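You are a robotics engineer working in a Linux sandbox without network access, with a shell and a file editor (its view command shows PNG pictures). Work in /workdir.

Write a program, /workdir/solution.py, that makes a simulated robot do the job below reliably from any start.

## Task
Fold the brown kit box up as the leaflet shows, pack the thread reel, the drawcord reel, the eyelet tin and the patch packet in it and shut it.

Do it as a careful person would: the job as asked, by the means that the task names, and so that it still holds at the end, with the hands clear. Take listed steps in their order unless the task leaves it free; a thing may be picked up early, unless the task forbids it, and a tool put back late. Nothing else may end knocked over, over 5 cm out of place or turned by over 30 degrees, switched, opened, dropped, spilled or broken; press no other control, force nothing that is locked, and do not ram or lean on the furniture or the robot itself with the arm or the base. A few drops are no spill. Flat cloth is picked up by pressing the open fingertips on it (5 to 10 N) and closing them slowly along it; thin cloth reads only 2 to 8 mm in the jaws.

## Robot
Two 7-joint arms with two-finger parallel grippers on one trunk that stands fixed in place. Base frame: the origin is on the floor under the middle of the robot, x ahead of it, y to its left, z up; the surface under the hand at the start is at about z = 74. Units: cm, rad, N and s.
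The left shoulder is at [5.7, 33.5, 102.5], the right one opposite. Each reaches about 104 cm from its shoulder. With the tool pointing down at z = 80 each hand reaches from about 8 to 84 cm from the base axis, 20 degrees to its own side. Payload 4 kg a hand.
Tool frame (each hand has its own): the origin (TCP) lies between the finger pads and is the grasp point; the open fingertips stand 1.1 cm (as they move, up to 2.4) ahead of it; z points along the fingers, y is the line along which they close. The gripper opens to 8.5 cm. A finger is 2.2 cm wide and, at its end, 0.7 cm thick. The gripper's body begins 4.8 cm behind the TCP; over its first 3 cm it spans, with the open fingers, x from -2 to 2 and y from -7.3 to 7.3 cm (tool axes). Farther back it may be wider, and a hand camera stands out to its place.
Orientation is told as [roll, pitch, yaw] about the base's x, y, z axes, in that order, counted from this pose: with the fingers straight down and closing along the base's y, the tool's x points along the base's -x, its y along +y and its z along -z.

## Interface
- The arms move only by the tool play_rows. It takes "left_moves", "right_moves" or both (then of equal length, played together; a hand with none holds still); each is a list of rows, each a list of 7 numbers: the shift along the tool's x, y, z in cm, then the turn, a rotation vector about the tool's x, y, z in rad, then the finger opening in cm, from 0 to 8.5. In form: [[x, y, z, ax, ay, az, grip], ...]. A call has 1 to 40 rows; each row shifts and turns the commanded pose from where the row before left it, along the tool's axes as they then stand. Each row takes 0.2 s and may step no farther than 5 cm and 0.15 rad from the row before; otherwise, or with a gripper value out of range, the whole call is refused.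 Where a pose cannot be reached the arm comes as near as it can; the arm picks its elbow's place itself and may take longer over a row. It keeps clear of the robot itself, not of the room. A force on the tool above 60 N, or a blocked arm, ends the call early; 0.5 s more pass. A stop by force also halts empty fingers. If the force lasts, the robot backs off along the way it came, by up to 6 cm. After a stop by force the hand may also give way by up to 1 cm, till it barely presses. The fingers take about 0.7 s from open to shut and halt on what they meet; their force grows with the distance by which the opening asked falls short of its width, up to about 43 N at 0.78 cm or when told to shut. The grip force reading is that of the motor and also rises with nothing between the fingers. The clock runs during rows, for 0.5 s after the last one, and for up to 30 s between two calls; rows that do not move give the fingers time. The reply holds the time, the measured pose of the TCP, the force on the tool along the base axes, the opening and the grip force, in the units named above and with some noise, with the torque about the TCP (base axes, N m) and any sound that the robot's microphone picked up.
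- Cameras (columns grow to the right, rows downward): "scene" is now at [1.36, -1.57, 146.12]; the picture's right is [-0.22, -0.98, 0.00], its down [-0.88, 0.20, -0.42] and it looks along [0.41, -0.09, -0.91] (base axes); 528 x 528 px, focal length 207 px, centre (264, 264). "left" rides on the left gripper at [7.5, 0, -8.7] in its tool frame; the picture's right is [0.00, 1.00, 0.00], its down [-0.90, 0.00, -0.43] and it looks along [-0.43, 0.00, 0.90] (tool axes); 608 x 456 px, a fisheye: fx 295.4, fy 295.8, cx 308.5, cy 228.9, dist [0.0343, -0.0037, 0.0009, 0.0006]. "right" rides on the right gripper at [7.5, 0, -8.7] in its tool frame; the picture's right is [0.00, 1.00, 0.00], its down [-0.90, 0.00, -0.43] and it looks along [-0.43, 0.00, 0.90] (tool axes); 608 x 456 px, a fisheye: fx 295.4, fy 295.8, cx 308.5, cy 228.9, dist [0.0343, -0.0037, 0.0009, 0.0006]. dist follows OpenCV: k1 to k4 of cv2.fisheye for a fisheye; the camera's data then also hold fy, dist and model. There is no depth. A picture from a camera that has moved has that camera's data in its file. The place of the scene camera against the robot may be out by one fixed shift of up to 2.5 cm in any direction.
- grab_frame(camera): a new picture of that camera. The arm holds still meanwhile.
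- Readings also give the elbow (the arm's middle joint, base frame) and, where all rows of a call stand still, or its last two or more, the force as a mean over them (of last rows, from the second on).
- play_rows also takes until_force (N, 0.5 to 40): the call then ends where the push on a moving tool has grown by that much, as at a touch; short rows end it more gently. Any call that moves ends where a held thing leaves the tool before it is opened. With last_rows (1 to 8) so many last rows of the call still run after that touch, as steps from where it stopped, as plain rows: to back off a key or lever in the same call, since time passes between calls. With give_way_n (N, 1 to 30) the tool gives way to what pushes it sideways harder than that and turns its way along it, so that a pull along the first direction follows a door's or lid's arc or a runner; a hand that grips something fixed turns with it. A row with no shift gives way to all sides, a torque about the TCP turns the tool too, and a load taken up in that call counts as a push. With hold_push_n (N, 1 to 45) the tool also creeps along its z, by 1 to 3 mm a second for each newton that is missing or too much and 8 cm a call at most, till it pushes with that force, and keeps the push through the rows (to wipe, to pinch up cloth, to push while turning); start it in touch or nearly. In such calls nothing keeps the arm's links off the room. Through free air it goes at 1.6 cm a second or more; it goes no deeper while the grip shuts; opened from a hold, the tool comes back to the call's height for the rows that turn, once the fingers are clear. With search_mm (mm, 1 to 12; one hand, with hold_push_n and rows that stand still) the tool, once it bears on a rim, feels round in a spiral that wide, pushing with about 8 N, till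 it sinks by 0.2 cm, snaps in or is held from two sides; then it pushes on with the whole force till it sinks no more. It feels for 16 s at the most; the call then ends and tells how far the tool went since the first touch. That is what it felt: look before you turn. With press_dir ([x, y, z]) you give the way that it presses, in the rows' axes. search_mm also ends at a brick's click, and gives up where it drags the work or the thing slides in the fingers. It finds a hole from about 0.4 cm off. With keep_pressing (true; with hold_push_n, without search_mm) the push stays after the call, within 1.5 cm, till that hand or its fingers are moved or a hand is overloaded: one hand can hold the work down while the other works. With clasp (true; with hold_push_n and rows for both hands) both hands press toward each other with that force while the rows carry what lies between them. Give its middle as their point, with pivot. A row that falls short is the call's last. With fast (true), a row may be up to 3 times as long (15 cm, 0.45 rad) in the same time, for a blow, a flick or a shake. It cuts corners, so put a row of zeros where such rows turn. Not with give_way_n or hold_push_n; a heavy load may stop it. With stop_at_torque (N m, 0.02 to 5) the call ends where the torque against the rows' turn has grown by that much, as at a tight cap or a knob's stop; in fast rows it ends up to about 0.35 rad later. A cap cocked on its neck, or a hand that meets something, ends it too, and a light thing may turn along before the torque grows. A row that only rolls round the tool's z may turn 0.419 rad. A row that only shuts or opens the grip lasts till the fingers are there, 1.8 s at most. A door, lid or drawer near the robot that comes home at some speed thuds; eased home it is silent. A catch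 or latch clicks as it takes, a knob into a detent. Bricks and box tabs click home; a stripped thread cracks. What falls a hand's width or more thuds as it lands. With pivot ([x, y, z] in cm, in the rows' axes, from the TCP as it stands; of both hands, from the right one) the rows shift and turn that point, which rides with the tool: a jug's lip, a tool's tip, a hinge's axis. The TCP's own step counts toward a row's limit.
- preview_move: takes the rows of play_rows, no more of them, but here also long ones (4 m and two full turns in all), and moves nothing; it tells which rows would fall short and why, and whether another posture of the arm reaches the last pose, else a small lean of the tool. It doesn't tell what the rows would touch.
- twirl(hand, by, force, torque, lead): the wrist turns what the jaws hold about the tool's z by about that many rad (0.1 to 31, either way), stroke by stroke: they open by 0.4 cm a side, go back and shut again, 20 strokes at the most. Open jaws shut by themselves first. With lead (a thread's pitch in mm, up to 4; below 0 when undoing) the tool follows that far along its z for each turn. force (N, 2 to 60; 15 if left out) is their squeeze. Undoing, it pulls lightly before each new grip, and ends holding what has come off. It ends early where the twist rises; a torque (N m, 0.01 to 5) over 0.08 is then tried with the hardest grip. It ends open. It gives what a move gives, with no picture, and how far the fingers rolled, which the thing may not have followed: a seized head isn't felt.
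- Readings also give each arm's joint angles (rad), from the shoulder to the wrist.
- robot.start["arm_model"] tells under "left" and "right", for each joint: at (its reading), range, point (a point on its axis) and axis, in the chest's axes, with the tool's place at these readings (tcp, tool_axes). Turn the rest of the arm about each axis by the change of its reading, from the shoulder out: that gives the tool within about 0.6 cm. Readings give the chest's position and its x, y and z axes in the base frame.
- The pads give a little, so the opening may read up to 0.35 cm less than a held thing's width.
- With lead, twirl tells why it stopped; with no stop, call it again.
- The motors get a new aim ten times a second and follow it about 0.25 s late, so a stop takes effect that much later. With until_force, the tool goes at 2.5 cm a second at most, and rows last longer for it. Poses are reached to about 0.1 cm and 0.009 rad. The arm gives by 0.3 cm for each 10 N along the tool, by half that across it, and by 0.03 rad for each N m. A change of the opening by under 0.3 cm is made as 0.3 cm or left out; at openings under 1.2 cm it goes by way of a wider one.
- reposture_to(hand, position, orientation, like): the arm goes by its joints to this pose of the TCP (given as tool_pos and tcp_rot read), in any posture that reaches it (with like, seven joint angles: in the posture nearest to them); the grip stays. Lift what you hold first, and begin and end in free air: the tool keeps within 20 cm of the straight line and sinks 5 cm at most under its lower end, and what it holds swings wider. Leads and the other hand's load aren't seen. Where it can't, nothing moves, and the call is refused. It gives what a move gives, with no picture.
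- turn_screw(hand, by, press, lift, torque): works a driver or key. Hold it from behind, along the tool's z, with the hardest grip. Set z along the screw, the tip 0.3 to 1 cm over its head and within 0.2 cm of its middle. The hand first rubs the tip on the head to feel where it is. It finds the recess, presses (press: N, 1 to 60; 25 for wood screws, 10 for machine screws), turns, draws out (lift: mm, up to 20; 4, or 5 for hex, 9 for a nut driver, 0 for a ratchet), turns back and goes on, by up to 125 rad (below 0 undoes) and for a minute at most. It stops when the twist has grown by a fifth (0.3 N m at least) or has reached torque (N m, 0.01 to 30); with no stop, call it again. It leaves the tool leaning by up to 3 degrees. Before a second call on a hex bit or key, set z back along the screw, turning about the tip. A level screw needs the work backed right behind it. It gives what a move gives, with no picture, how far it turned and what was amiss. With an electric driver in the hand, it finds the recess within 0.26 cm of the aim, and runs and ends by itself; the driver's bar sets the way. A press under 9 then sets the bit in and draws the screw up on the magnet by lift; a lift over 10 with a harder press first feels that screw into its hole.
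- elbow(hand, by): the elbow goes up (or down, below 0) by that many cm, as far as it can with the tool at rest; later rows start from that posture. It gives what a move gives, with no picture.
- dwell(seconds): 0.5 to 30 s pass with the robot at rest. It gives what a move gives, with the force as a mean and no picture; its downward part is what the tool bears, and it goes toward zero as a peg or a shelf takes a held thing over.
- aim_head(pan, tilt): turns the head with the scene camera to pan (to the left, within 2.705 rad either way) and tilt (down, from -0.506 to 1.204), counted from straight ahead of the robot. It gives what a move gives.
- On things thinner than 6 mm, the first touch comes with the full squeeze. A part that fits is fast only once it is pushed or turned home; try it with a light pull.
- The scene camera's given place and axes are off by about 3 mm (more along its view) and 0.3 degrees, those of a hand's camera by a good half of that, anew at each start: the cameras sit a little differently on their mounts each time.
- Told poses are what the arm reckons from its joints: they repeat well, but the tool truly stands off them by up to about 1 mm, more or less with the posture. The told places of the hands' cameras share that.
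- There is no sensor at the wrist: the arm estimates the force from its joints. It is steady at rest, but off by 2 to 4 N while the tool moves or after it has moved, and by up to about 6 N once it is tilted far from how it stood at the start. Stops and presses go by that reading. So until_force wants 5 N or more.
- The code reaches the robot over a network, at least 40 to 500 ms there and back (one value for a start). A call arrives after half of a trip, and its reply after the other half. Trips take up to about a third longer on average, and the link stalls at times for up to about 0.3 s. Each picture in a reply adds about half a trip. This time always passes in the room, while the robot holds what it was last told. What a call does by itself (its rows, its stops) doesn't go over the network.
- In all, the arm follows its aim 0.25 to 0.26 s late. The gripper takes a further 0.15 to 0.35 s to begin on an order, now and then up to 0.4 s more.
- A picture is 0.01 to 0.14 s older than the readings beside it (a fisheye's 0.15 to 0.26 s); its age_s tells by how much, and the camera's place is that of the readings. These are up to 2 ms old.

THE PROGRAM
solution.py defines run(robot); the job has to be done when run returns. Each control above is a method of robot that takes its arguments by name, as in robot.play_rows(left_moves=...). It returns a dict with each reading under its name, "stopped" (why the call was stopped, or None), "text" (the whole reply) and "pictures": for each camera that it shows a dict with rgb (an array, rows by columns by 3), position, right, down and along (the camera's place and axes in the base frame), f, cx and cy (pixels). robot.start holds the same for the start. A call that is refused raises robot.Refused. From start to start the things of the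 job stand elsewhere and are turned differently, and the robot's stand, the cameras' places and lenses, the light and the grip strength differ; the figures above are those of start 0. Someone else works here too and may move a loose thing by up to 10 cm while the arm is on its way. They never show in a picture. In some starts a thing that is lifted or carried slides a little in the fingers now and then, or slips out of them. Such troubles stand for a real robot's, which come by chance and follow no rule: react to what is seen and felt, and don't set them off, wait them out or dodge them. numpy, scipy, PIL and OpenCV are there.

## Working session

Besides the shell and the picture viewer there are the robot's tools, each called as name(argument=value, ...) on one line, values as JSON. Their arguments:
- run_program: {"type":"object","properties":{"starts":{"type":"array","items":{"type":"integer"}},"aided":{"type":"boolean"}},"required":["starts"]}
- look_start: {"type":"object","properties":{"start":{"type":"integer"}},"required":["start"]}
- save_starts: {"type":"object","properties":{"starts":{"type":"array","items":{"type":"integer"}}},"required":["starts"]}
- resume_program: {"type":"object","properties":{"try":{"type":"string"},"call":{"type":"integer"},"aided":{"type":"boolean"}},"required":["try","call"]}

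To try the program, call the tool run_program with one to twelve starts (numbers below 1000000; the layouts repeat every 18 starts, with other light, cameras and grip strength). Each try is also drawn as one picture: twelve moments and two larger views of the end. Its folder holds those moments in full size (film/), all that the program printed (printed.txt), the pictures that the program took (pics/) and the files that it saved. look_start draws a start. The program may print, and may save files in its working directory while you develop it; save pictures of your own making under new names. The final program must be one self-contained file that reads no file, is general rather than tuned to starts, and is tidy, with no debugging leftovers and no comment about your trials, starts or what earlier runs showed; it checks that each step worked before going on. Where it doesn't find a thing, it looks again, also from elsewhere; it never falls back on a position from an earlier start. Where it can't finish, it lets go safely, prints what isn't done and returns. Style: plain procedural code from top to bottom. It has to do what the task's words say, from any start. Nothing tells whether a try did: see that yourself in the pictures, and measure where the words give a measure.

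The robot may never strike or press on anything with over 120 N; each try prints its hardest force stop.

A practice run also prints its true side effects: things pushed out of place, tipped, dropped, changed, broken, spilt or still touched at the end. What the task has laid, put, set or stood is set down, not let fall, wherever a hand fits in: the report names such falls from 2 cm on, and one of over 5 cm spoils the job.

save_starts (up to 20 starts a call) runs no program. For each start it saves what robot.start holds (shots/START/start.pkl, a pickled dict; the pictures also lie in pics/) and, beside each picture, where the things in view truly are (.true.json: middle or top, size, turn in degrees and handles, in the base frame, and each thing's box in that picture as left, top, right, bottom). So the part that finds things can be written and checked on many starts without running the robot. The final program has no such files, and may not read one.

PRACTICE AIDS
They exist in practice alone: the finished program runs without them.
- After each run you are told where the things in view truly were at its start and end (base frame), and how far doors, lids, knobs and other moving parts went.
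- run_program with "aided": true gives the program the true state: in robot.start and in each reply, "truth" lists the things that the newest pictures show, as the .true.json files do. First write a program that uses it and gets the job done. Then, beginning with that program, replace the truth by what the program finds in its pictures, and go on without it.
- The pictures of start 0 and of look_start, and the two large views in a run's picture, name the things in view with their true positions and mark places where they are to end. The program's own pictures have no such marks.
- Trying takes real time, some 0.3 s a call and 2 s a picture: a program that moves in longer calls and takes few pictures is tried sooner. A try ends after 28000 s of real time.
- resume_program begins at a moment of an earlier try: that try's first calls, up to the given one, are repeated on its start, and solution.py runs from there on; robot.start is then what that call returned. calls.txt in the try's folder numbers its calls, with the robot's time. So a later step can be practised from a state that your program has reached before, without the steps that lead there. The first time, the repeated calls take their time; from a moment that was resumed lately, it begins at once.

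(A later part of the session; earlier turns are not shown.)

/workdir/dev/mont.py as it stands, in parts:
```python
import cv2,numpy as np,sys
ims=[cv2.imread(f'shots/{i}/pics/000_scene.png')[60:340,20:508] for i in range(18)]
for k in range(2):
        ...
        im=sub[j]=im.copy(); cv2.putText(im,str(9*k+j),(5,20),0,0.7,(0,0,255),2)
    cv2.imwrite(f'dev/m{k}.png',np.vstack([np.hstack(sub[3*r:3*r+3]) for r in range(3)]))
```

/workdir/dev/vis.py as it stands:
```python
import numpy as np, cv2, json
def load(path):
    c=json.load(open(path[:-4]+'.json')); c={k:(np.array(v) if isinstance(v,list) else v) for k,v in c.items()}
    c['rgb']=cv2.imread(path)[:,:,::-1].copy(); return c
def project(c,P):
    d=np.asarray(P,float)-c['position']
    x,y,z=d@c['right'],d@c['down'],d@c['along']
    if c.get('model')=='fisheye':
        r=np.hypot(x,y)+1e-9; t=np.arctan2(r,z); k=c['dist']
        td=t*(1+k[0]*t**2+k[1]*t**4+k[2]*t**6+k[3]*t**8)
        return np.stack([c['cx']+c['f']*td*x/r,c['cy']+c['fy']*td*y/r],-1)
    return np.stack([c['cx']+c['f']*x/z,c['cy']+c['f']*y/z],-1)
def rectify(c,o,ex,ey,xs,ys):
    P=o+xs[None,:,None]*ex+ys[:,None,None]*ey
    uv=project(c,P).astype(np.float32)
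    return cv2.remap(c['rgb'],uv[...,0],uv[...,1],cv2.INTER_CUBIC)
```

run_program(starts=[6], aided=true)

```text
start 6: the program ran to its end; ended at 104 s after 73 calls; force stops 0; side effects: none; picture: runs/004_start6/film.png
truly, at the start (base frame, cm): brown kit box middle [39.3, -22.1, 74.1], turned 180.0 degrees; thread reel middle [32.7, 13.0, 75.6], turned 76.0 degrees; brown kit box inside top [39.3, -22.3, 74.3], turned 180.0 degrees; drawcord reel middle [41.5, 23.2, 75.2], turned 94.0 degrees; eyelet tin middle [30.8, 22.9, 75.0], turned -107.0 degrees; patch packet middle [38.9, 11.5, 75.1], turned -85.0 degrees; red long-sleeved top middle [59.1, 39.3, 76.4], its own corners (two of the hem, then the upper outer ends) [[60.4, 48.9, 74.5], [67.9, 30.7, 74.3], [61.5, 35.0, 74.8], [53.6, 38.8, 74.3]], the middle of its top edge [65.7, 41.7, 74.1], 20% lying open; leaflet middle [64.3, -10.6, 87.3], turned -84.0 degrees; brown kit box front wall middle [39.4, -11.4, 74.1], turned to -0.0 degrees (shut 90.0, open 0.0); brown kit box left front ear middle [49.6, -11.5, 74.1], turned to -0.0 degrees (shut 90.0, open 0.0); brown kit box wall top middle [39.4, -8.5, 74.1], turned to -0.0 degrees (shut 90.0, open 0.0); brown kit box inner wall middle [39.5, -5.7, 74.1], turned to 0.0 degrees (shut 90.0, open 0.0); brown kit box left side middle [49.6, -22.2, 74.1], turned to -0.0 degrees (shut 90.0, open 0.0); brown kit box right front ear middle [29.2, -11.3, 74.1], turned to -0.0 degrees (shut 90.0, open 0.0); brown kit box right side middle [29.1, -22.0, 74.1], turned to -0.0 degrees (shut 90.0, open 0.0); brown kit box back wall middle [39.2, -32.8, 74.1], turned to -0.0 degrees (shut 90.0, open 0.0)
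truly, at the end (base frame, cm): brown kit box middle [39.3, -22.1, 74.1], turned 180.0 degrees; thread reel middle [32.7, 13.0, 75.6], turned 76.0 degrees; brown kit box inside top [39.3, -22.3, 74.3], turned 180.0 degrees; drawcord reel middle [41.5, 23.2, 75.2], turned 94.0 degrees; eyelet tin middle [30.8, 22.9, 75.0], turned -107.0 degrees; patch packet middle [38.9, 11.5, 75.1], turned -85.0 degrees; brown kit box inner wall middle [39.5, -5.7, 74.1], turned to 0.0 degrees (shut 90.0, open 0.0); brown kit box wall top middle [39.4, -8.5, 74.1], turned to -0.0 degrees (shut 90.0, open 0.0); brown kit box front wall middle [39.4, -11.4, 74.1], turned to -0.0 degrees (shut 90.0, open 0.0); brown kit box right front ear middle [29.2, -11.3, 74.1], turned to -0.0 degrees (shut 90.0, open 0.0); brown kit box left front ear middle [49.6, -11.5, 74.1], turned to -0.0 degrees (shut 90.0, open 0.0); brown kit box right side middle [29.1, -22.0, 74.1], turned to -0.0 degrees (shut 90.0, open 0.0); brown kit box left side middle [49.6, -22.2, 74.1], turned to -0.0 degrees (shut 90.0, open 0.0); leaflet middle [64.3, -10.6, 87.3], turned -84.0 degrees; brown kit box back wall middle [39.2, -32.8, 74.1], turned to -0.0 degrees (shut 90.0, open 0.0); brown kit box right back ear middle [29.0, -32.7, 74.1], turned to 0.0 degrees (shut 90.0, open 0.0)
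truly, parts that move: brown kit box front wall turns from 90 (shut) to 0 (open) degrees: -0 at the start, -0 to -0 on the way, -0 at the end; brown kit box left front ear turns from 90 (shut) to 0 (open) degrees: -0 at the start, -0 to -0 on the way, -0 at the end; brown kit box wall top turns from 90 (shut) to 0 (open) degrees: -0 at the start, -0 to -0 on the way, -0 at the end; brown kit box inner wall turns from 90 (shut) to 0 (open) degrees: 0 at the start, 0 to 0 on the way, 0 at the end; brown kit box left side turns from 90 (shut) to 0 (open) degrees: -0 at the start, -0 to -0 on the way, -0 at the end; brown kit box right front ear turns from 90 (shut) to 0 (open) degrees: -0 at the start, -0 to -0 on the way, -0 at the end; brown kit box right side turns from 90 (shut) to 0 (open) degrees: -0 at the start, -0 to -0 on the way, -0 at the end; brown kit box back wall turns from 90 (shut) to 0 (open) degrees: -0 at the start, -0 to -0 on the way, -0 at the end
0, 3.0, 3.2], 'yaw': 76.0, 'tilt': 0, 'foot_top_z': [74.0, 77.2]}, {'name': 'brown kit box inside', 'top': [39.3, -22.3, 74.3], 'size': [12.6, 12.6], 'yaw': 180.0}, {'name': 'drawcord reel', 'centre': [41.5, 23.2, 75.2], 'size': [4.4, 4.4, 2.4], 'yaw': 94.0, 'tilt': 0, 'foot_top_z': [74.0, 76.4]}, {'name': 'eyelet tin', 'centre': [30.8, 22.9, 75.0], 'size': [3.9, 3.9, 2.0], 'yaw': -107.0, 'tilt': 0, 'foot_top_z': [74.0, 76.0]}, {'name': 'patch packet', 'centre': [38.9, 11.5, 75.1], 'size': [3.4, 5.0, 2.2], 'yaw': -85.0, 'tilt': 0, 'foot_top_z': [74.0, 76.2]}, {'name': 'brown kit box inner wall', 'centre': [39.5, -5.7, 74.1], 'handles': [[39.5, -3.9, 74.1]], 'moves': 'turns', 'axis': [1.0, -0.01, 0.0], 'pivot': [39.5, -8.2, 74.1], 'now': 0.0, 'shut_open': [90.0, 0.0]}, {'name': 'brown kit box wall top', 'centre':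 [39.4, -8.5, 74.1], 'moves': 'turns', 'axis': [1.0, -0.01, 0.0], 'pivot': [39.4, -8.9, 74.1], 'now': -0.0, 'shut_open': [90.0, 0.0]}, {'name': 'brown kit box front wall', 'centre': [39.4, -11.4, 74.1], 'moves': 'turns', 'axis': [1.0, -0.01, 0.0], 'pivot': [39.4, -14.0, 74.1], 'now': -0.0, 'shut_open': [90.0, 0.0]}, {'name': 'brown kit box right front ear', 'centre': [29.2, -11.3, 74.1], 'handles': [[29.7, -9.0, 74.1]], 'moves': 'turns', 'axis': [1.0, -0.01, 0.0], 'pivot': [29.1, -14.2, 74.1], 'now': -0.0, 'shut_open': [90.0, 0.0]}, {'name': 'brown kit box left front ear', 'centre': [49.6, -11.5, 74.1], 'handles': [[48.6, -9.2, 74.1]], 'moves': 'turns', 'axis': [1.0, -0.01, 0.0], 'pivot': [49.7, -14.4, 74.1], 'now': -0.0, 'shut_open': [90.0, 0.0]}, {'name': 'brown kit box right side', 'centre': [29.1, -22.0, 74.1], 'moves': 'turns', 'axis': [0.01, 1.0, 0.0], 'pivot': [31.7, -22.1, 74.1], 'now': -0.0, 'shut_open': [90.0, 0.0]}, {'name': 'brown kit box left side', 'centre': [49.6, -22.2, 74.1], 'moves': 'turns', 'axis': [-0.01, -1.0, 0.0], 'pivot': [47.0, -22.2, 74.1], 'now': -0.0, 'shut_open': [90.0, 0.0]}, {'name': 'leaflet', 'centre': [64.3, -10.6, 87.3], 'size': [42.0, 19.3, 26.5], 'yaw': -84.0, 'tilt': 0, 'foot_top_z': [74.0, 100.5]}, {'name': 'brown kit box back wall', 'centre': [39.2, -32.8, 74.1], 'moves': 'turns', 'axis': [-1.0, 0.01, 0.0], 'pivot': [39.3, -30.3, 74.1], 'now': -0.0, 'shut_open': [90.0, 0.0]}, {'name': 'brown kit box right back ear', 'centre': [29.0, -32.7, 74.1], 'handles': [[29.5, -34.9, 74.1]], 'moves': 'turns', 'axis': [-1.0, 0.01, 0.0], 'pivot': [29.0, -29.9, 74.1], 'now': 0.0, 'shut_open': [90.0, 0.0]}], 'pictures': {}}
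```

```bash
cd /workdir && cut -c1-600 runs/004_start6/printed.txt | grep -v -e elbow -e chest -e 'joint ang'; ls runs/004_start6/pics; python3 -c "
import cv2,numpy as np,glob
fs=sorted(glob.glob('runs/004_start6/pics/*_left.png'))[1:]
ims=[cv2.rotate(cv2.imread(f),cv2.ROTATE_180) for f in fs]
cv2.imwrite('dev/va.png',np.vstack([np.hstack(ims[:2]),np.hstack(ims[2:])]))
"
```

```text
right to [30  0 82] at [30.01 -0.03 81.96] rot err 0.003 None []
a t 2.8 [30.01, -0.03, 81.96] [-0.002, -0.002, 0.002] F [-1.6, -1.4, -1.5] op 8.53 0.0 None
zero t 3.8 [30.01, -0.01, 82.03] [0.002, -0.002, 0.002] F [-1.5, -1.6, -1.1] op 8.53 0.1 None
zero t 4.8 [30.01, -0.01, 82.02] [0.002, -0.002, 0.002] F [-1.6, -1.5, -1.0] op 8.53 0.1 None
zero t 5.8 [30.01, -0.01, 82.02] [0.002, -0.002, 0.002] F [-1.4, -1.3, -1.0] op 8.53 0.1 None
grip t 6.7 [30.01, -0.01, 82.02] [0.002, -0.002, 0.002] F [-1.5, -1.4, -1.2] op 8.53 0.1 None
right to [30.   0.  77.5] at [29.9   0.04 77.5 ] rot err 0.003 None []
above t 7.7 [29.9, 0.04, 77.5] [-0.002, 0.002, 0.0] F [-1.2, -0.7, -0.1] op 8.53 0.0 None
touch t 11.2 [29.96, 0.07, 75.12] [0.0, 0.002, 0.0] F [-2.8, -0.1, 0.6] op 8.53 0.2 stopped in row 15 (right hand): the force on the tool changed by as much as was asked; the commanded pose now lies on the row's line, as far along as the tool got
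time: 11.2
left_tool_pos: [53.72, 32.25, 100.16]
left_tcp_rot: [-0.002, 0.0, 0.001]
left_force: [-0.1, 0.1, 0.0]
left_moment: [0.01, 0.01, -0.01]
left_opening: 8.53
left_grasp_force: 0.0
right_too
zero t 12.4 [29.96, 0.07, 75.12] [-0.002, 0.002, 0.0] F [-2.9, -0.2, 0.6] op 8.53 0.3 None
zero t 13.6 [29.96, 0.07, 75.12] [-0.002, 0.002, 0.0] F [-2.8, -0.1, 0.7] op 8.53 0.3 None
in.2 t 15.0 [29.96, 0.07, 75.1] [0.002, 0.0, 0.002] F [-3.6, 0.6, 4.0] op 8.53 0.2 None
zero t 16.2 [29.96, 0.07, 75.1] [0.002, 0.0, 0.002] F [-3.5, 0.9, 3.8] op 8.53 0.1 None
in.2 t 17.5 [29.96, 0.07, 75.1] [0.0, 0.0, 0.002] F [-4.4, -0.1, 8.8] op 8.55 0.2 None
zero t 18.7 [29.96, 0.07, 75.1] [0.0, 0.0, 0.002] F [-4.1, -0.1, 8.9] op 8.55 0.0 None
out 2 t 20.1 [29.91, -0.0, 76.71] [-0.002, 0.002, 0.0] F [-0.7, 0.1, -0.1] op 8.53 0.0 None
grip t 21.5 [29.91, -0.0, 76.71] [-0.002, 0.002, 0.0] F [-0.7, 0.1, -0.1] op 6.0 0.0 None
right to [30.   0.  77.5] at [30.05  0.05 77.5 ] rot err 0.003 None []
above t 22.3 [30.05, 0.05, 77.5] [-0.002, 0.002, 0.0] F [-1.2, 0.2, -1.5] op 6.05 0.3 None
touch t 24.9 [30.08, 0.03, 75.93] [-0.002, 0.002, 0.0] F [-0.7, -1.9, 1.1] op 6.0 0.1 stopped in row 10 (right hand): the force on the tool changed by as much as was asked; the commanded pose now lies on the row's line, as far along as the tool got

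zero t 26.1 [30.08, 0.04, 75.93] [-0.002, 0.002, 0.0] F [-0.9, -1.8, 0.9] op 6.0 0.0 None
zero t 27.3 [30.08, 0.04, 75.93] [-0.002, 0.002, 0.0] F [-0.8, -1.8, 0.9] op 6.0 0.2 None
in.2 t 28.7 [30.08, 0.06, 75.91] [0.0, 0.0, 0.0] F [-1.4, -2.1, 4.0] op 6.05 0.7 None
zero t 29.9 [30.08, 0.06, 75.91] [0.0, 0.0, 0.0] F [-1.4, -2.2, 3.9] op 6.05 0.8 None
in.2 t 31.2 [30.06, 0.11, 75.9] [-0.004, 0.0, 0.0] F [-1.8, -2.7, 8.6] op 6.15 2.7 None
zero t 32.4 [30.06, 0.11, 75.9] [-0.004, 0.0, 0.0] F [-1.7, -2.5, 8.7] op 6.15 1.8 None
out 2 t 33.8 [30.05, 0.05, 77.48] [-0.002, 0.002, 0.0] F [-1.5, -1.0, -1.4] op 6.05 0.0 None
grip t 35.2 [30.05, 0.05, 77.48] [-0.002, 0.002, 0.0] F [-1.4, -1.1, -1.3] op 4.05 0.1 None
right to [30.   0.  77.5] at [30.04 -0.05 77.49] rot err 0.003 None []
above t 36.0 [30.04, -0.05, 77.49] [-0.002, 0.002, 0.0] F [-0.6, -1.5, -0.4] op 4.05 0.1 None
touch t 38.4 [29.96, -0.02, 76.29] [-0.002, 0.002, 0.0] F [-0.9, -0.2, -0.5] op 4.0 0.1 stopped in row 9 (right hand): the force on the tool changed by as much as was asked; the commanded pose now lies on the row's line, as far along as the tool got

zero t 39.5 [29.99, -0.02, 76.29] [-0.002, 0.002, 0.0] F [-0.8, 0.4, -0.8] op 4.05 0.1 None
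zero t 40.7 [29.99, -0.02, 76.29] [-0.002, 0.002, 0.0] F [-0.7, 0.2, -1.1] op 4.05 0.1 None
in.2 t 42.1 [29.98, 0.0, 76.27] [0.0, 0.0, 0.0] F [-1.0, -0.6, 2.5] op 4.05 0.1 None
zero t 43.3 [29.98, 0.0, 76.27] [0.0, 0.0, 0.0] F [-1.2, -0.4, 2.6] op 4.05 0.1 None
in.2 t 44.7 [29.98, 0.03, 76.26] [-0.002, 0.0, 0.0] F [-1.7, -1.1, 7.0] op 4.12 1.5 None
zero t 45.8 [29.98, 0.03, 76.26] [-0.002, 0.0, 0.0] F [-1.6, -1.1, 7.2] op 4.12 1.3 None
out 2 t 47.2 [29.96, -0.01, 77.86] [0.002, -0.002, -0.007] F [-1.1, 0.1, -0.6] op 4.05 0.1 None
grip t 48.6 [29.96, -0.01, 77.86] [0.002, -0.002, -0.007] F [-1.2, 0.3, -0.6] op 2.05 0.1 None
right to [30.   0.  77.5] at [30.08 -0.02 77.46] rot err 0.003 None []
above t 49.4 [30.08, -0.02, 77.46] [0.002, -0.002, 0.001] F [-2.1, 0.2, -0.5] op 2.05 0.1 None
touch t 51.5 [30.06, -0.01, 76.45] [0.002, -0.002, 0.001] F [-1.7, -2.4, 1.3] op 2.05 0.2 stopped in row 8 (right hand): the force on the tool changed by as much as was asked; the commanded pose now lies on the row's line, as far along as the tool got

zero t 52.7 [30.07, -0.02, 76.45] [0.002, -0.002, 0.001] F [-1.5, -2.4, 1.0] op 2.05 0.0 None
zero t 53.9 [30.07, -0.02, 76.45] [0.002, -0.002, 0.001] F [-1.6, -2.4, 0.6] op 2.05 0.0 None
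in.2 t 55.3 [30.07, -0.01, 76.45] [0.002, -0.002, 0.001] F [-2.0, -3.3, 5.6] op 2.05 0.2 None
zero t 56.5 [30.07, -0.01, 76.45] [0.002, -0.002, 0.001] F [-2.2, -3.1, 5.2] op 2.05 0.0 None
in.2 t 57.8 [30.07, -0.01, 76.45] [0.002, -0.002, 0.001] F [-3.0, -4.1, 10.0] op 2.05 0.6 None
zero t 59.0 [30.07, -0.01, 76.45] [0.002, -0.002, 0.001] F [-2.9, -4.2, 10.0] op 2.05 0.6 None
out 2 t 60.4 [30.01, -0.03, 78.08] [0.002, -0.002, 0.001] F [0.3, -1.2, -0.7] op 2.05 0.0 None
grip t 61.8 [30.01, -0.03, 78.08] [0.002, -0.002, 0.001] F [0.3, -1.1, -0.4] op 0.0 16.1 None
right to [30.   0.  77.5] at [30.03  0.01 77.44] rot err 0.003 None []
above t 62.6 [30.03, 0.01, 77.44] [0.002, -0.002, 0.001] F [-0.6, -0.1, -0.5] op 0.0 16.2 None
touch t 64.5 [30.01, 0.02, 76.43] [0.002, -0.002, 0.001] F [-1.8, -0.1, 0.6] op 0.0 16.3 stopped in row 7 (right hand): the force on the tool changed by as much as was asked; the commanded pose now lies on the row's line, as far along as the tool got

zero t 65.7 [30.02, 0.01, 76.43] [0.002, -0.002, 0.001] F [-1.7, -0.1, 0.0] op 0.0 16.1 None
zero t 66.9 [30.02, 0.01, 76.43] [0.002, -0.002, 0.001] F [-1.8, -0.1, 0.0] op 0.0 16.0 None
in.2 t 68.3 [30.02, 0.02, 76.43] [0.002, -0.002, 0.001] F [-2.2, -0.8, 4.7] op 0.0 16.0 None
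zero t 69.5 [30.02, 0.02, 76.43] [0.002, -0.002, 0.001] F [-2.3, -0.8, 4.6] op 0.0 16.2 None
in.2 t 70.8 [30.02, 0.02, 76.43] [0.002, -0.002, 0.001] F [-3.0, -2.1, 9.4] op 0.0 16.0 None
zero t 72.0 [30.02, 0.02, 76.43] [0.002, -0.002, 0.001] F [-2.8, -2.1, 9.5] op 0.0 16.7 None
out 2 t 73.4 [30.06, -0.03, 77.98] [-0.002, 0.0, 0.002] F [-0.9, 0.3, -0.8] op 0.0 16.0 None
hold t 76.0 [30.02, -0.01, 76.4] [-0.002, -0.002, 0.002] F [-2.9, -2.8, 14.6] op 0.0 16.0 None
time: 76.0
left_tool_pos: [53.7, 32.25, 100.17]
left_tcp_rot: [-0.002, 0.0, 0.001]
left_force: [-0.2, 0.0, 0.6]
left_mean force: [-0.18, -0.1, 0.7]
left_moment: [0.03, 0.01, 0.13]
left_opening: 8.53
left_grasp_force: 0.1
right_tool_pos: [30.02, -0.01, 76.4]
right_tcp_rot: [-0.002, -0.002, 0.002]
right_force: [-2.9, -2.8, 14.6]
right_mean force: [-2.3, -2.29, 10.87]
right_still pressing with: 15
right_moment: [0.21, -0.17, 0.16]
right_opening: 0.0
right_grasp_force: 16.0
right joints allow a turn about the tool's z of: [6.283, -1.92]
head pan, tilt: [-0.087, 1.145]
dwell t 78.6 [30.02, -0.01, 76.4] [-0.002, -0.002, 0.002] F [-2.9, -3.1, 14.5] op 0.0 16.8 None
out 2 t 79.9 [30.03, 0.04, 77.87] [-0.002, 0.0, 0.002] F [-1.5, -0.6, -1.5] op 0.0 16.4 None
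right to [35 -5 92] at [35.08 -5.01 92.03] rot err 0.002 None []
left to [40 25 98] at [39.99 25.02 98.03] rot err 0.002 None []
[ 35.    10.59 100.35] [-0.   -0.98 -1.57]
left to [ 35.    10.59 100.35] at [ 35.06  10.54 100.35] rot err 0.004 None []
right to [35 -5 92] at [35.04 -5.05 91.97] rot err 0.003 None []
z t 89.3 [35.04, -5.05, 91.98] [-0.002, 0.0, 0.002] F [-0.4, -0.1, -1.7] op 0.0 16.6 None
right to [35 -5 92] at [35.   -5.04 91.96] rot err 0.014 None []
z t 94.2 [35.02, -5.04, 91.98] [0.005, -0.007, 1.561] F [-0.9, 0.7, 0.0] op 0.0 16.2 None
right to [35 -5 92] at [35.02 -5.   91.95] rot err 0.008 None []
z t 99.1 [35.02, -5.01, 91.95] [-0.002, -0.003, 0.009] F [-0.7, -1.8, -0.8] op 8.47 0.1 None
right to [35 -5 92] at [35.01 -5.03 91.99] rot err 0.008 None []
z t 104.0 [35.01, -5.03, 91.98] [0.004, -0.003, 1.562] F [-1.9, 0.2, -0.6] op 8.47 0.0 None
{'stopped': None, 'text': 'every row is in reach', 'every row is in reach': '', 'truth': [{'name': 'brown kit box', 'centre': [39.3, -22.1, 74.1], 'size': [15.3, 16.3, 0.3], 'yaw': 180.0, 'tilt': 0, 'foot_top_z': [74.0, 74.3]}, {'name': 'thread reel', 'centre': [32.7, 13.0, 75.6], 'size': [3.0, 3.0, 3.2], 'yaw': 76.0, 'tilt': 0, 'foot_top_z': [74.0, 77.2]}, {'name': 'brown kit box inside', 'top': [39.3, -22.3, 74.3], 'size': [12.6, 12.6], 'yaw': 180.0}, {'name': 'drawcord reel', 'centre': [41.5, 23.2, 75.2], 'size': [4.4, 4.4, 2.4], 'yaw': 94.0, 'tilt': 0, 'foot_top_z': [74.0, 76.4]}, {'name':
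000_left.json
000_left.png
000_right.json
000_right.png
000_scene.json
000_scene.png
077_left.json
077_left.png
081_left.json
081_left.png
085_left.json
085_left.png
088_left.json
088_left.png
```

View /workdir/runs/004_start6/film.png

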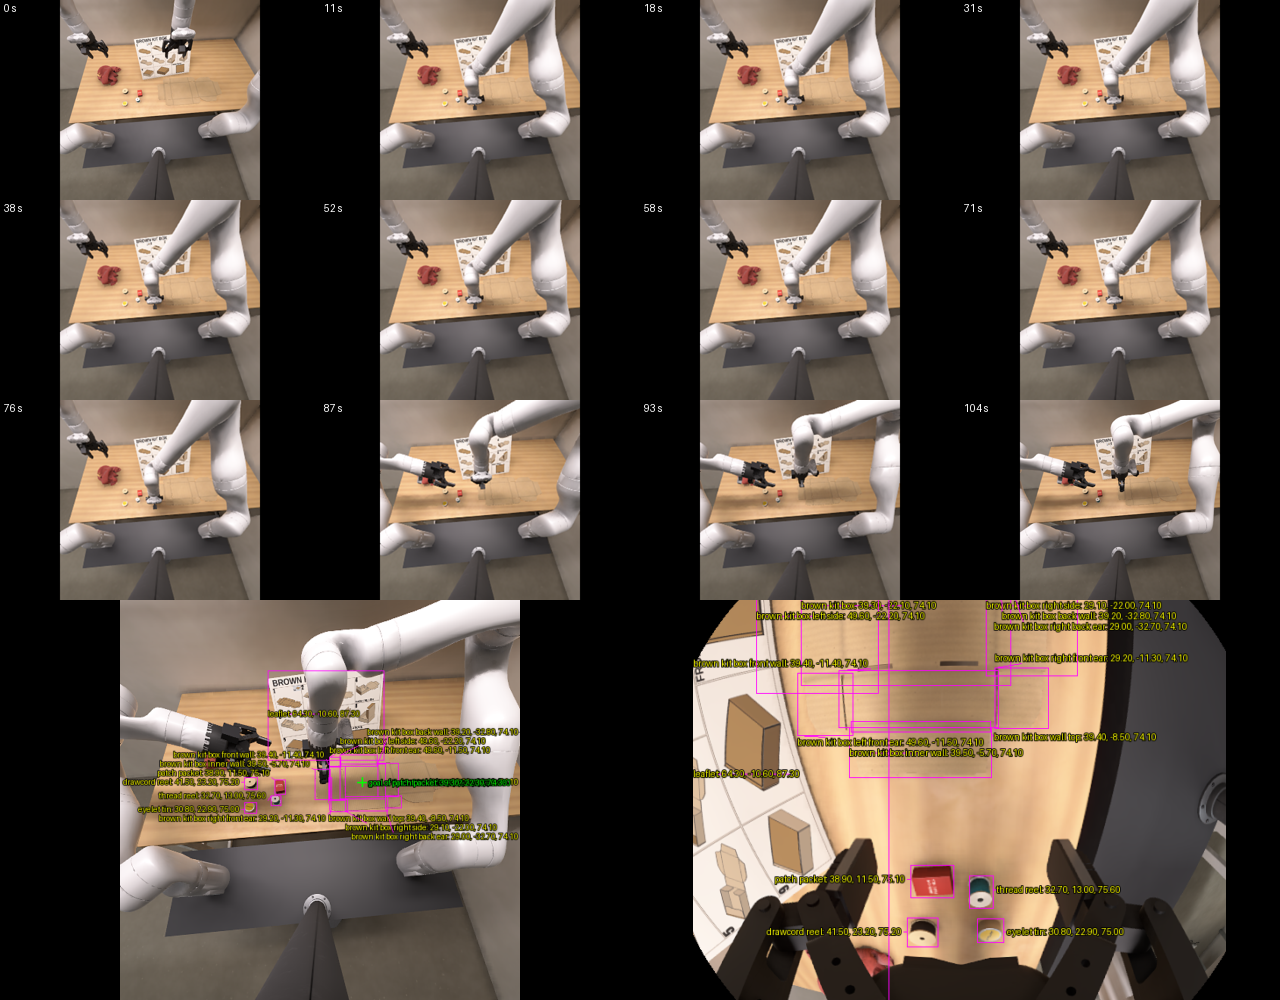

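View /workdir/dev/va.png

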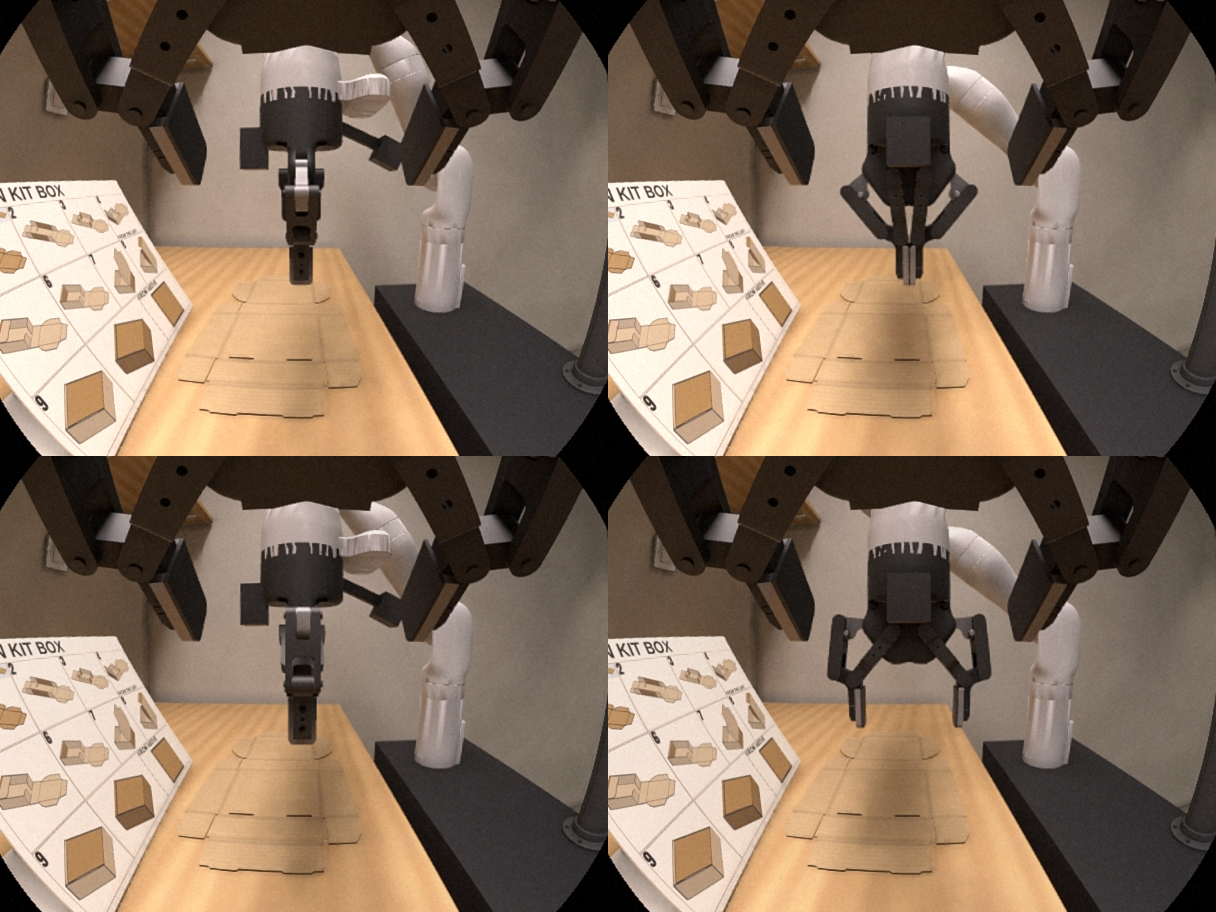

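```bash
cd /workdir && python3 - <<'E'
import sys; sys.path.insert(0,'dev')
from vis import *
out=[]
for i,z in (('077',91.98),('081',91.98),('088',91.98)):
    c=load(f'runs/004_start6/pics/{i}_left.png')
    s=25
    im=rectify(c,np.array([35.02,-5.0,z]),np.array([-1,0,0.]),np.array([0,0,-1.]),np.arange(-9,11,1/s),np.arange(-22,4,1/s)).copy()
    im=(255*(im/255.)**0.55).astype(np.uint8)
    for v in range(-9,11): 
        cv2.line(im,((v+9)*s,0),((v+9)*s,im.shape[0]),(0,255,255) if v%5==0 else (0,160,0),1) if v%5==0 else cv2.line(im,((v+9)*s,im.shape[0]-15),((v+9)*s,im.shape[0]),(255,0,0),1)
    for v in range(-22,4):
        cv2.line(im,(0,(v+22)*s),(15 if v%5 else im.shape[1],(v+22)*s),(0,255,255),1); cv2.putText(im,str(v),(16,(v+22)*s+4),0,0.35,(255,0,0))
    out.append(im)
cv2.imwrite('dev/va.png',np.hstack(out)[:,:,::-1])
E
```

```text
(no output)
```

View /workdir/dev/va.png

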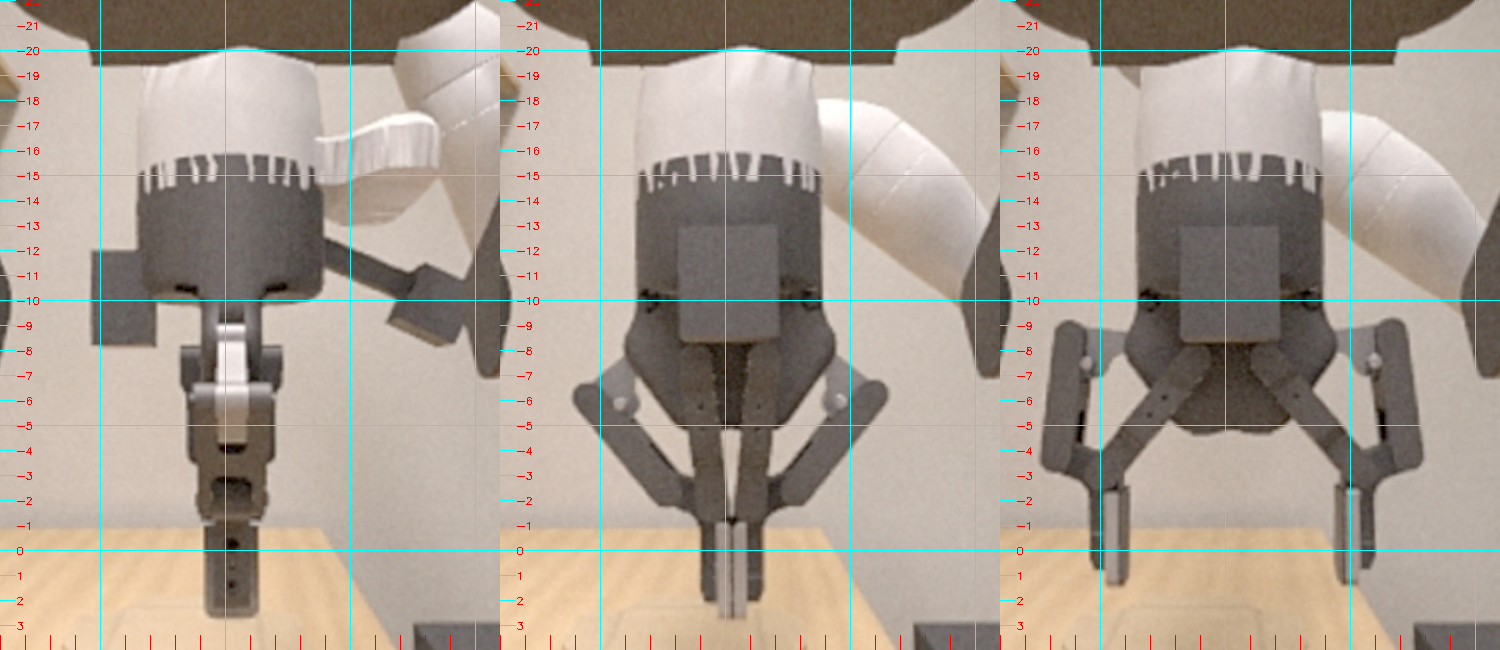

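```bash
cd /workdir && cat > dev/lib1.py <<'E'
import numpy as np, cv2, json, time
from scipy.spatial.transform import Rotation as Rot
np.set_printoptions(precision=2, suppress=True, linewidth=200)
R0 = np.diag([-1.0, 1.0, -1.0])
S = {'cmd':{}, 'grip':{}, 'n':0, 'T':{}}
D = np.radians
def rx(a): return Rot.from_rotvec([D(a),0,0]).as_matrix()
def ry(a): return Rot.from_rotvec([0,D(a),0]).as_matrix()
def rz(a): return Rot.from_rotvec([0,0,D(a)]).as_matrix()
def rot_of(rpy): return Rot.from_euler('xyz', rpy).as_matrix() @ R0
def rpy_of(R): return Rot.from_matrix(R @ R0).as_euler('xyz')
def meas(h):
    r = S['last']; return np.array(r[h+'_tool_pos'], float), rot_of(r[h+'_tcp_rot'])
def force(h): return np.array(S['last'][h+'_force'])
def sync(h): S['cmd'][h]=meas(h)
def take(r):
    S['n']+=1
    if 'left_tool_pos' in r: S['last']=r
    S['fresh']=set()
    for t in r.get('truth',[]): S['T'][t['name']]=t; S['fresh'].add(t['name'])
    return r
def init(robot,n0=0):
    S['robot']=robot; take(robot.start); S['n']=n0
    for h in ('left','right'): sync(h); S['grip'][h]=min(8.5,max(0,round(robot.start[h+'_opening'],1)))
    frame_truth()
def frame_truth():
    b=S['T'].get('brown kit box')
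    if b is None: return
    a=b['yaw']-180
    S['B']=(np.array([b['centre'][0],b['centre'][1],74.0]),rz(a))
def W(p): return S['B'][0]+S['B'][1]@np.array(p,float)
def WR(R): return S['B'][1]@R@R0
def tipz(w): return float(np.interp(w,[0,1,2,4,6,7.3,8.5],[2.43,2.46,2.45,2.28,1.92,1.55,1.11]))
def tp(p,R,g=0,off=(0,0,0)):
    "pose that puts the fingertip point (plus off in tool axes) at box point p, box-frame turn R"
    Rw=WR(R); return W(p)-Rw@(np.array([0,0,tipz(g)])+np.array(off,float)),Rw,g
def seg_rows(a,b,g,n):
    (p0,Ra),(p1,Rb)=a,b
    rv=Rot.from_matrix(Ra.T@Rb).as_rotvec(); rows=[];ps=[];R=Ra
    for i in range(n):
        rows.append([float(v) for v in (*(R.T@(p1-p0)/n),*(rv/n),g)]); R=R@Rot.from_rotvec(rv/n).as_matrix(); ps.append((p0+(p1-p0)*(i+1)/n,R))
    return rows,ps
def play(paths,step=3.0,turn=0.13,tag='',settle=0,**kw):
    rows={h:[] for h in paths}; ps={h:[S['cmd'][h]] for h in paths}
    for k in range(len(next(iter(paths.values())))):
        n=1
        for h in paths:
            a=ps[h][-1]; b=paths[h][k]
            n=max(n,int(np.ceil(np.linalg.norm(b[0]-a[0])/step-1e-6)),int(np.ceil(Rot.from_matrix(a[1].T@b[1]).magnitude()/turn-1e-6)))
        for h in paths:
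            r,p=seg_rows(ps[h][-1],paths[h][k][:2],paths[h][k][2],n); rows[h]+=r; ps[h]+=p
    for h in paths:
        rows[h]+=[[0,0,0,0,0,0,rows[h][-1][6]]]*settle; ps[h]+=[ps[h][-1]]*settle
    N=len(next(iter(rows.values())))
    for i in range(0,N,40):
        r=take(S['robot'].play_rows(**{h+'_moves':rows[h][i:i+40] for h in paths},**kw))
        for h in paths:
            S['cmd'][h]=ps[h][min(N,i+40)]; S['grip'][h]=rows[h][min(N,i+40)-1][6]
        if r['stopped'] or 'hold_push_n' in kw:
            for h in paths: sync(h)
            if r['stopped']: break
    if tag is not None: log(tag,list(paths))
    return r
def go(h,*poses,**kw): return play({h:list(poses)},**kw)
SH={'right side':'Rs','left side':'Ls','right front ear':'Rfe','left front ear':'Lfe','right back ear':'Rbe','left back ear':'Lbe','front wall':'FW','wall top':'WT','inner wall':'IW','back wall':'BW','lid':'Lid','right lid wing':'Rw','left lid wing':'Lw','lid flap':'Fl'}
def state():
    s=''
    for n,k in SH.items():
        t=S['T'].get('brown kit box '+n)
        if t and abs(t['now'])>0.4: s+=f" {k}={t['now']:.0f}"+('' if 'brown kit box '+n in S['fresh'] else '?')
    b=S['T'].get('brown kit box')
    if b: s+=f" box={b['centre']},{b['yaw']:.0f}"+(f",tilt{b['tilt']}" if b.get('tilt') else '')
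    return s
def log(tag,hs=('left','right')):
    r=S['last']; s=f"#{S['n']} {tag}:"
    for h in hs:
        p,R=meas(h); o,Q=S['B']; t=Q.T@(p+R[:,2]*tipz(r[h+'_opening'])-o)
        e=np.linalg.norm(p-S['cmd'][h][0]); ea=Rot.from_matrix(R.T@S['cmd'][h][1]).magnitude()
        s+=f" {h[0]}{t} F{np.round(Q.T@force(h),1)} w{r[h+'_opening']:.1f}"+(f" ERR{e:.2f},{ea:.3f}" if e>0.3 or ea>0.02 else '')
    s+=state()
    if r['stopped']: s+=' STOP '+r['stopped'][:110]
    for k in r:
        if k in('stopped','text','time','truth','pictures','arm_model') or k.startswith(('chest','head','left_','right_')) or 'allow a turn' in k: continue
        s+=f' [{k}: {r[k]}]'
    print(s)
def snap(cam):
    r=take(S['robot'].grab_frame(camera=cam)); return r['pictures'][cam]
def shift(h,d,g=None):
    p,R=S['cmd'][h]; return p+S['B'][1]@np.array(d,float),R,(S['grip'][h] if g is None else g)
def press(h,n=15):
    r=take(S['robot'].play_rows(**{h+'_moves':[[0,0,0,0,0,0,S['grip'][h]]]*6},hold_push_n=n,keep_pressing=True)); sync(h); log('press',[h])
def wait(s,tag='wait'):
    take(S['robot'].dwell(seconds=s)); log(tag)
def cam_pose(campos, look, rightdir):
    a=np.array(look,float);a/=np.linalg.norm(a); r=np.array(rightdir,float); r-=a*(r@a); r/=np.linalg.norm(r); d=np.cross(a,r)
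    C=np.array([[0,1,0],[-0.9026,0,-0.4305],[-0.4305,0,0.9026]]).T
    R=np.array([r,d,a]).T@C.T
    return np.array(campos)-R@np.array([7.5,0,-8.7]),R
E
cat dev/lib1.py > solution.py; cat >> solution.py <<'E'
def run(robot):
    init(robot)
    I=np.eye(3)
    go('right',tp([-14,-14,22],I),tag='right away'); snap('right')
    HL=rx(-30)
    go('left',tp([3,4,22],HL),tp([3,4,1.2],HL),tag='left above')
    go('left',tp([3,4,0],HL),step=0.2,until_force=6,tag='touch')
    go('left',shift('left',[0,0,-0.6]),settle=2,tag='hold')
    go('right',tp([-13.6,-4,4],I,0,(-1.1,0,0)),tp([-13.6,-4,0.8],I,0,(-1.1,0,0)),tag='r above')
    go('right',shift('right',[0,0,-1.5]),step=0.2,until_force=5,tag='table')
    go('right',shift('right',[0,0,0.06]),settle=2,tag='up')
    go('right',shift('right',[2,0,0]),step=0.1,until_force=5,tag='edge')
    go('right',shift('right',[0.1,0,0]),settle=2,tag='preload')
    x0=S['cmd']['right'][0].copy(); L=5.1
    for a in (5,10,15,20,30,40):
        go('right',(x0+S['B'][1]@np.array([L*(1-np.cos(D(a))),0,L*np.sin(D(a))]),S['cmd']['right'][1],0),step=0.3,settle=2,tag=f'arc{a}')
    snap('left')
    go('right',shift('right',[-3,0,0]),settle=2,tag='release')
    wait(3); wait(10)
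    snap('right')
E
```

```text
(no output)
```

run_program(starts=[6], aided=true)

```text
start 6: the program ran to its end; ended at 49 s after 21 calls; force stops 0; side effects: kit box is still touched; picture: runs/005_start6/film.png
truly, at the start (base frame, cm): brown kit box middle [39.3, -22.1, 74.1], turned 180.0 degrees; thread reel middle [32.7, 13.0, 75.6], turned 76.0 degrees; brown kit box inside top [39.3, -22.3, 74.3], turned 180.0 degrees; drawcord reel middle [41.5, 23.2, 75.2], turned 94.0 degrees; eyelet tin middle [30.8, 22.9, 75.0], turned -107.0 degrees; patch packet middle [38.9, 11.5, 75.1], turned -85.0 degrees; red long-sleeved top middle [59.1, 39.3, 76.4], its own corners (two of the hem, then the upper outer ends) [[60.4, 48.9, 74.5], [67.9, 30.7, 74.3], [61.5, 35.0, 74.8], [53.6, 38.8, 74.3]], the middle of its top edge [65.7, 41.7, 74.1], 20% lying open; leaflet middle [64.3, -10.6, 87.3], turned -84.0 degrees; brown kit box front wall middle [39.4, -11.4, 74.1], turned to -0.0 degrees (shut 90.0, open 0.0); brown kit box left front ear middle [49.6, -11.5, 74.1], turned to -0.0 degrees (shut 90.0, open 0.0); brown kit box wall top middle [39.4, -8.5, 74.1], turned to -0.0 degrees (shut 90.0, open 0.0); brown kit box inner wall middle [39.5, -5.7, 74.1], turned to 0.0 degrees (shut 90.0, open 0.0); brown kit box left side middle [49.6, -22.2, 74.1], turned to -0.0 degrees (shut 90.0, open 0.0); brown kit box right front ear middle [29.2, -11.3, 74.1], turned to -0.0 degrees (shut 90.0, open 0.0); brown kit box right side middle [29.1, -22.0, 74.1], turned to -0.0 degrees (shut 90.0, open 0.0); brown kit box back wall middle [39.2, -32.8, 74.1], turned to -0.0 degrees (shut 90.0, open 0.0)
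truly, at the end (base frame, cm): brown kit box middle [39.4, -22.2, 74.1], turned 179.0 degrees; thread reel middle [32.7, 13.0, 75.6], turned 76.0 degrees; brown kit box inside top [39.4, -22.3, 74.3], turned 179.0 degrees; drawcord reel middle [41.5, 23.2, 75.2], turned 94.0 degrees; eyelet tin middle [30.8, 22.9, 75.0], turned -107.0 degrees; patch packet middle [38.9, 11.5, 75.1], turned -85.0 degrees; brown kit box front wall middle [39.5, -11.4, 74.1], turned to 0.0 degrees (shut 90.0, open 0.0); brown kit box left side middle [49.6, -22.3, 74.1], turned to 0.0 degrees (shut 90.0, open 0.0); brown kit box wall top middle [39.5, -8.6, 74.2], turned to -0.0 degrees (shut 90.0, open 0.0); brown kit box left front ear middle [49.7, -11.5, 74.1], turned to 0.0 degrees (shut 90.0, open 0.0); brown kit box inner wall middle [39.5, -5.7, 74.2], turned to -0.0 degrees (shut 90.0, open 0.0); brown kit box right side middle [29.1, -22.1, 74.1], turned to -0.0 degrees (shut 90.0, open 0.0); brown kit box right front ear middle [29.3, -11.3, 74.1], turned to 0.0 degrees (shut 90.0, open 0.0); brown kit box right back ear middle [29.1, -32.8, 74.1], turned to 0.0 degrees (shut 90.0, open 0.0); brown kit box back wall middle [39.3, -32.9, 74.1], turned to 0.0 degrees (shut 90.0, open 0.0); brown kit box left back ear middle [49.5, -32.9, 74.1], turned to 0.0 degrees (shut 90.0, open 0.0)
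truly, parts that move: brown kit box front wall turns from 90 (shut) to 0 (open) degrees: -0 at the start, -0 to -0 on the way, 0 at the end; brown kit box left front ear turns from 90 (shut) to 0 (open) degrees: -0 at the start, -0 to -0 on the way, 0 at the end; brown kit box wall top turns from 90 (shut) to 0 (open) degrees: -0 at the start, -0 to -0 on the way, -0 at the end; brown kit box inner wall turns from 90 (shut) to 0 (open) degrees: 0 at the start, 0 to 0 on the way, -0 at the end; brown kit box left side turns from 90 (shut) to 0 (open) degrees: -0 at the start, -0 to -0 on the way, 0 at the end; brown kit box right front ear turns from 90 (shut) to 0 (open) degrees: -0 at the start, -0 to -0 on the way, 0 at the end; brown kit box right side turns from 90 (shut) to 0 (open) degrees: -0 at the start, -0 to -0 on the way, -0 at the end; brown kit box back wall turns from 90 (shut) to 0 (open) degrees: -0 at the start, -0 to -0 on the way, 0 at the end
#1 right away: r[-14.04 -13.93  21.96] F[-1.2 -0.2 -1.1] w0.0 box=[39.3, -22.1, 74.1],180
#3 left above: l[3.03 3.96 1.18] F[-0.1 -0.2  0.7] w0.0 box=[39.3, -22.1, 74.1],180
#4 touch: l[3.1  3.93 0.5 ] F[ 0.3 -0.5  2. ] w0.0 box=[39.3, -22.1, 74.1],180 STOP stopped in row 6 (left hand): the force on the tool changed by as much as was asked; the commanded pose now li [stopped in row 6 (left hand): the force on the tool changed by as much as was asked; the commanded pose now lies on the row's line, as far along as the tool got]
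#5 hold: l[3.1  3.94 0.39] F[-1.7  2.7 10.4] w0.0 ERR0.49,0.004 box=[39.3, -22.1, 74.1],180
#6 r above: r[-14.48  -6.98   9.62] F[-0.3  0.2 -0.3] w0.0 ERR9.31,0.005 box=[39.3, -22.1, 74.1],180 [right hand out of reach, approached as far as the arm can: row 5 (row 5: joint 4 at its end (1 is at the shoulder); short by 0.5 cm and 0.0 rad)]
#7 table: r[-14.31  -6.9    8.22] F[ 0.1 -1.   0.5] w0.0 ERR9.39,0.004 box=[39.3, -22.1, 74.1],180
#8 up: r[-14.31  -6.92   8.22] F[ 0.1 -1.   0.5] w0.0 ERR9.34,0.004 box=[39.3, -22.1, 74.1],180
#9 edge: r[-12.46  -6.97   8.14] F[-0.9 -0.7  0.1] w0.0 ERR9.27,0.005 box=[39.3, -22.1, 74.1],179
#10 preload: r[-12.34  -6.97   8.13] F[-0.6 -0.6 -0.2] w0.0 ERR9.26,0.005 box=[39.3, -22.1, 74.1],179
#11 arc5: r[-12.3   -7.03   8.57] F[-1.2 -1.  -1.1] w0.0 ERR9.28,0.005 box=[39.3, -22.1, 74.1],179
#12 arc10: r[-12.25  -7.05   9.02] F[-1.5 -0.7 -0.7] w0.0 ERR9.29,0.005 box=[39.3, -22.2, 74.1],179
#13 arc15: r[-12.17  -7.     9.48] F[-0.1  0.1 -1.6] w0.0 ERR9.30,0.005 box=[39.3, -22.2, 74.1],179
#14 arc20: r[-11.99  -7.02   9.88] F[ 0.1 -2.1 -1.2] w0.0 ERR9.29,0.005 box=[39.4, -22.2, 74.1],179
#15 arc30: r[-11.62  -6.99  10.7 ] F[-2.5 -0.3 -1.5] w0.0 ERR9.29,0.005 box=[39.4, -22.2, 74.1],179
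#16 arc40: r[-11.18  -7.    11.38] F[-1.7 -0.3 -2.1] w0.0 ERR9.24,0.005 box=[39.4, -22.2, 74.1],179
#18 release: r[-14.16  -7.04  11.41] F[ 0.2  1.3 -0.2] w0.0 ERR9.29,0.005 box=[39.4, -22.2, 74.1],179
#19 wait: l[3.12 3.88 0.4 ] F[-1.3  2.4 10. ] w0.0 ERR0.50,0.004 r[-14.14  -7.02  11.42] F[ 0.5  1.3 -0.3] w0.0 ERR9.29,0.005 box=[39.4, -22.2, 74.1],179
#20 wait: l[3.13 3.86 0.41] F[-1.1  2.1  9.8] w0.0 ERR0.52,0.002 r[-14.14  -7.02  11.42] F[ 0.7  1.  -0.4] w0.0 ERR9.29,0.005 box=[39.4, -22.2, 74.1],179
```

```bash
cd /workdir && python3 - <<'E'
import sys,json; sys.path.insert(0,'dev')
from vis import *
out=[]
for i in range(18):
    c=load(f'shots/{i}/pics/000_scene.png'); s=3
    im=rectify(c,np.array([0,0,74.]),np.array([0,-1,0.]),np.array([-1,0,0.]),np.arange(-65,85,1/s),np.arange(-105,-10,1/s)).copy()
    for x in range(20,101,20): cv2.line(im,(0,(105-x)*s),(im.shape[1],(105-x)*s),(0,0,255),1); cv2.putText(im,str(x),(0,(105-x)*s-2),0,0.35,(0,0,255))
    for y in range(-60,61,20): cv2.line(im,((65-y)*s,0),((65-y)*s,im.shape[0]),(0,0,255),1 if y else 2)
    cv2.putText(im,str(i),(25,20),0,0.7,(255,0,0),2)
    out.append(im)
for k in range(2):
    cv2.imwrite(f'dev/m{k}.png',np.vstack([np.hstack(out[9*k+3*r:9*k+3*r+3]) for r in range(3)])[:,:,::-1])
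E
```

```text
(no output)
```

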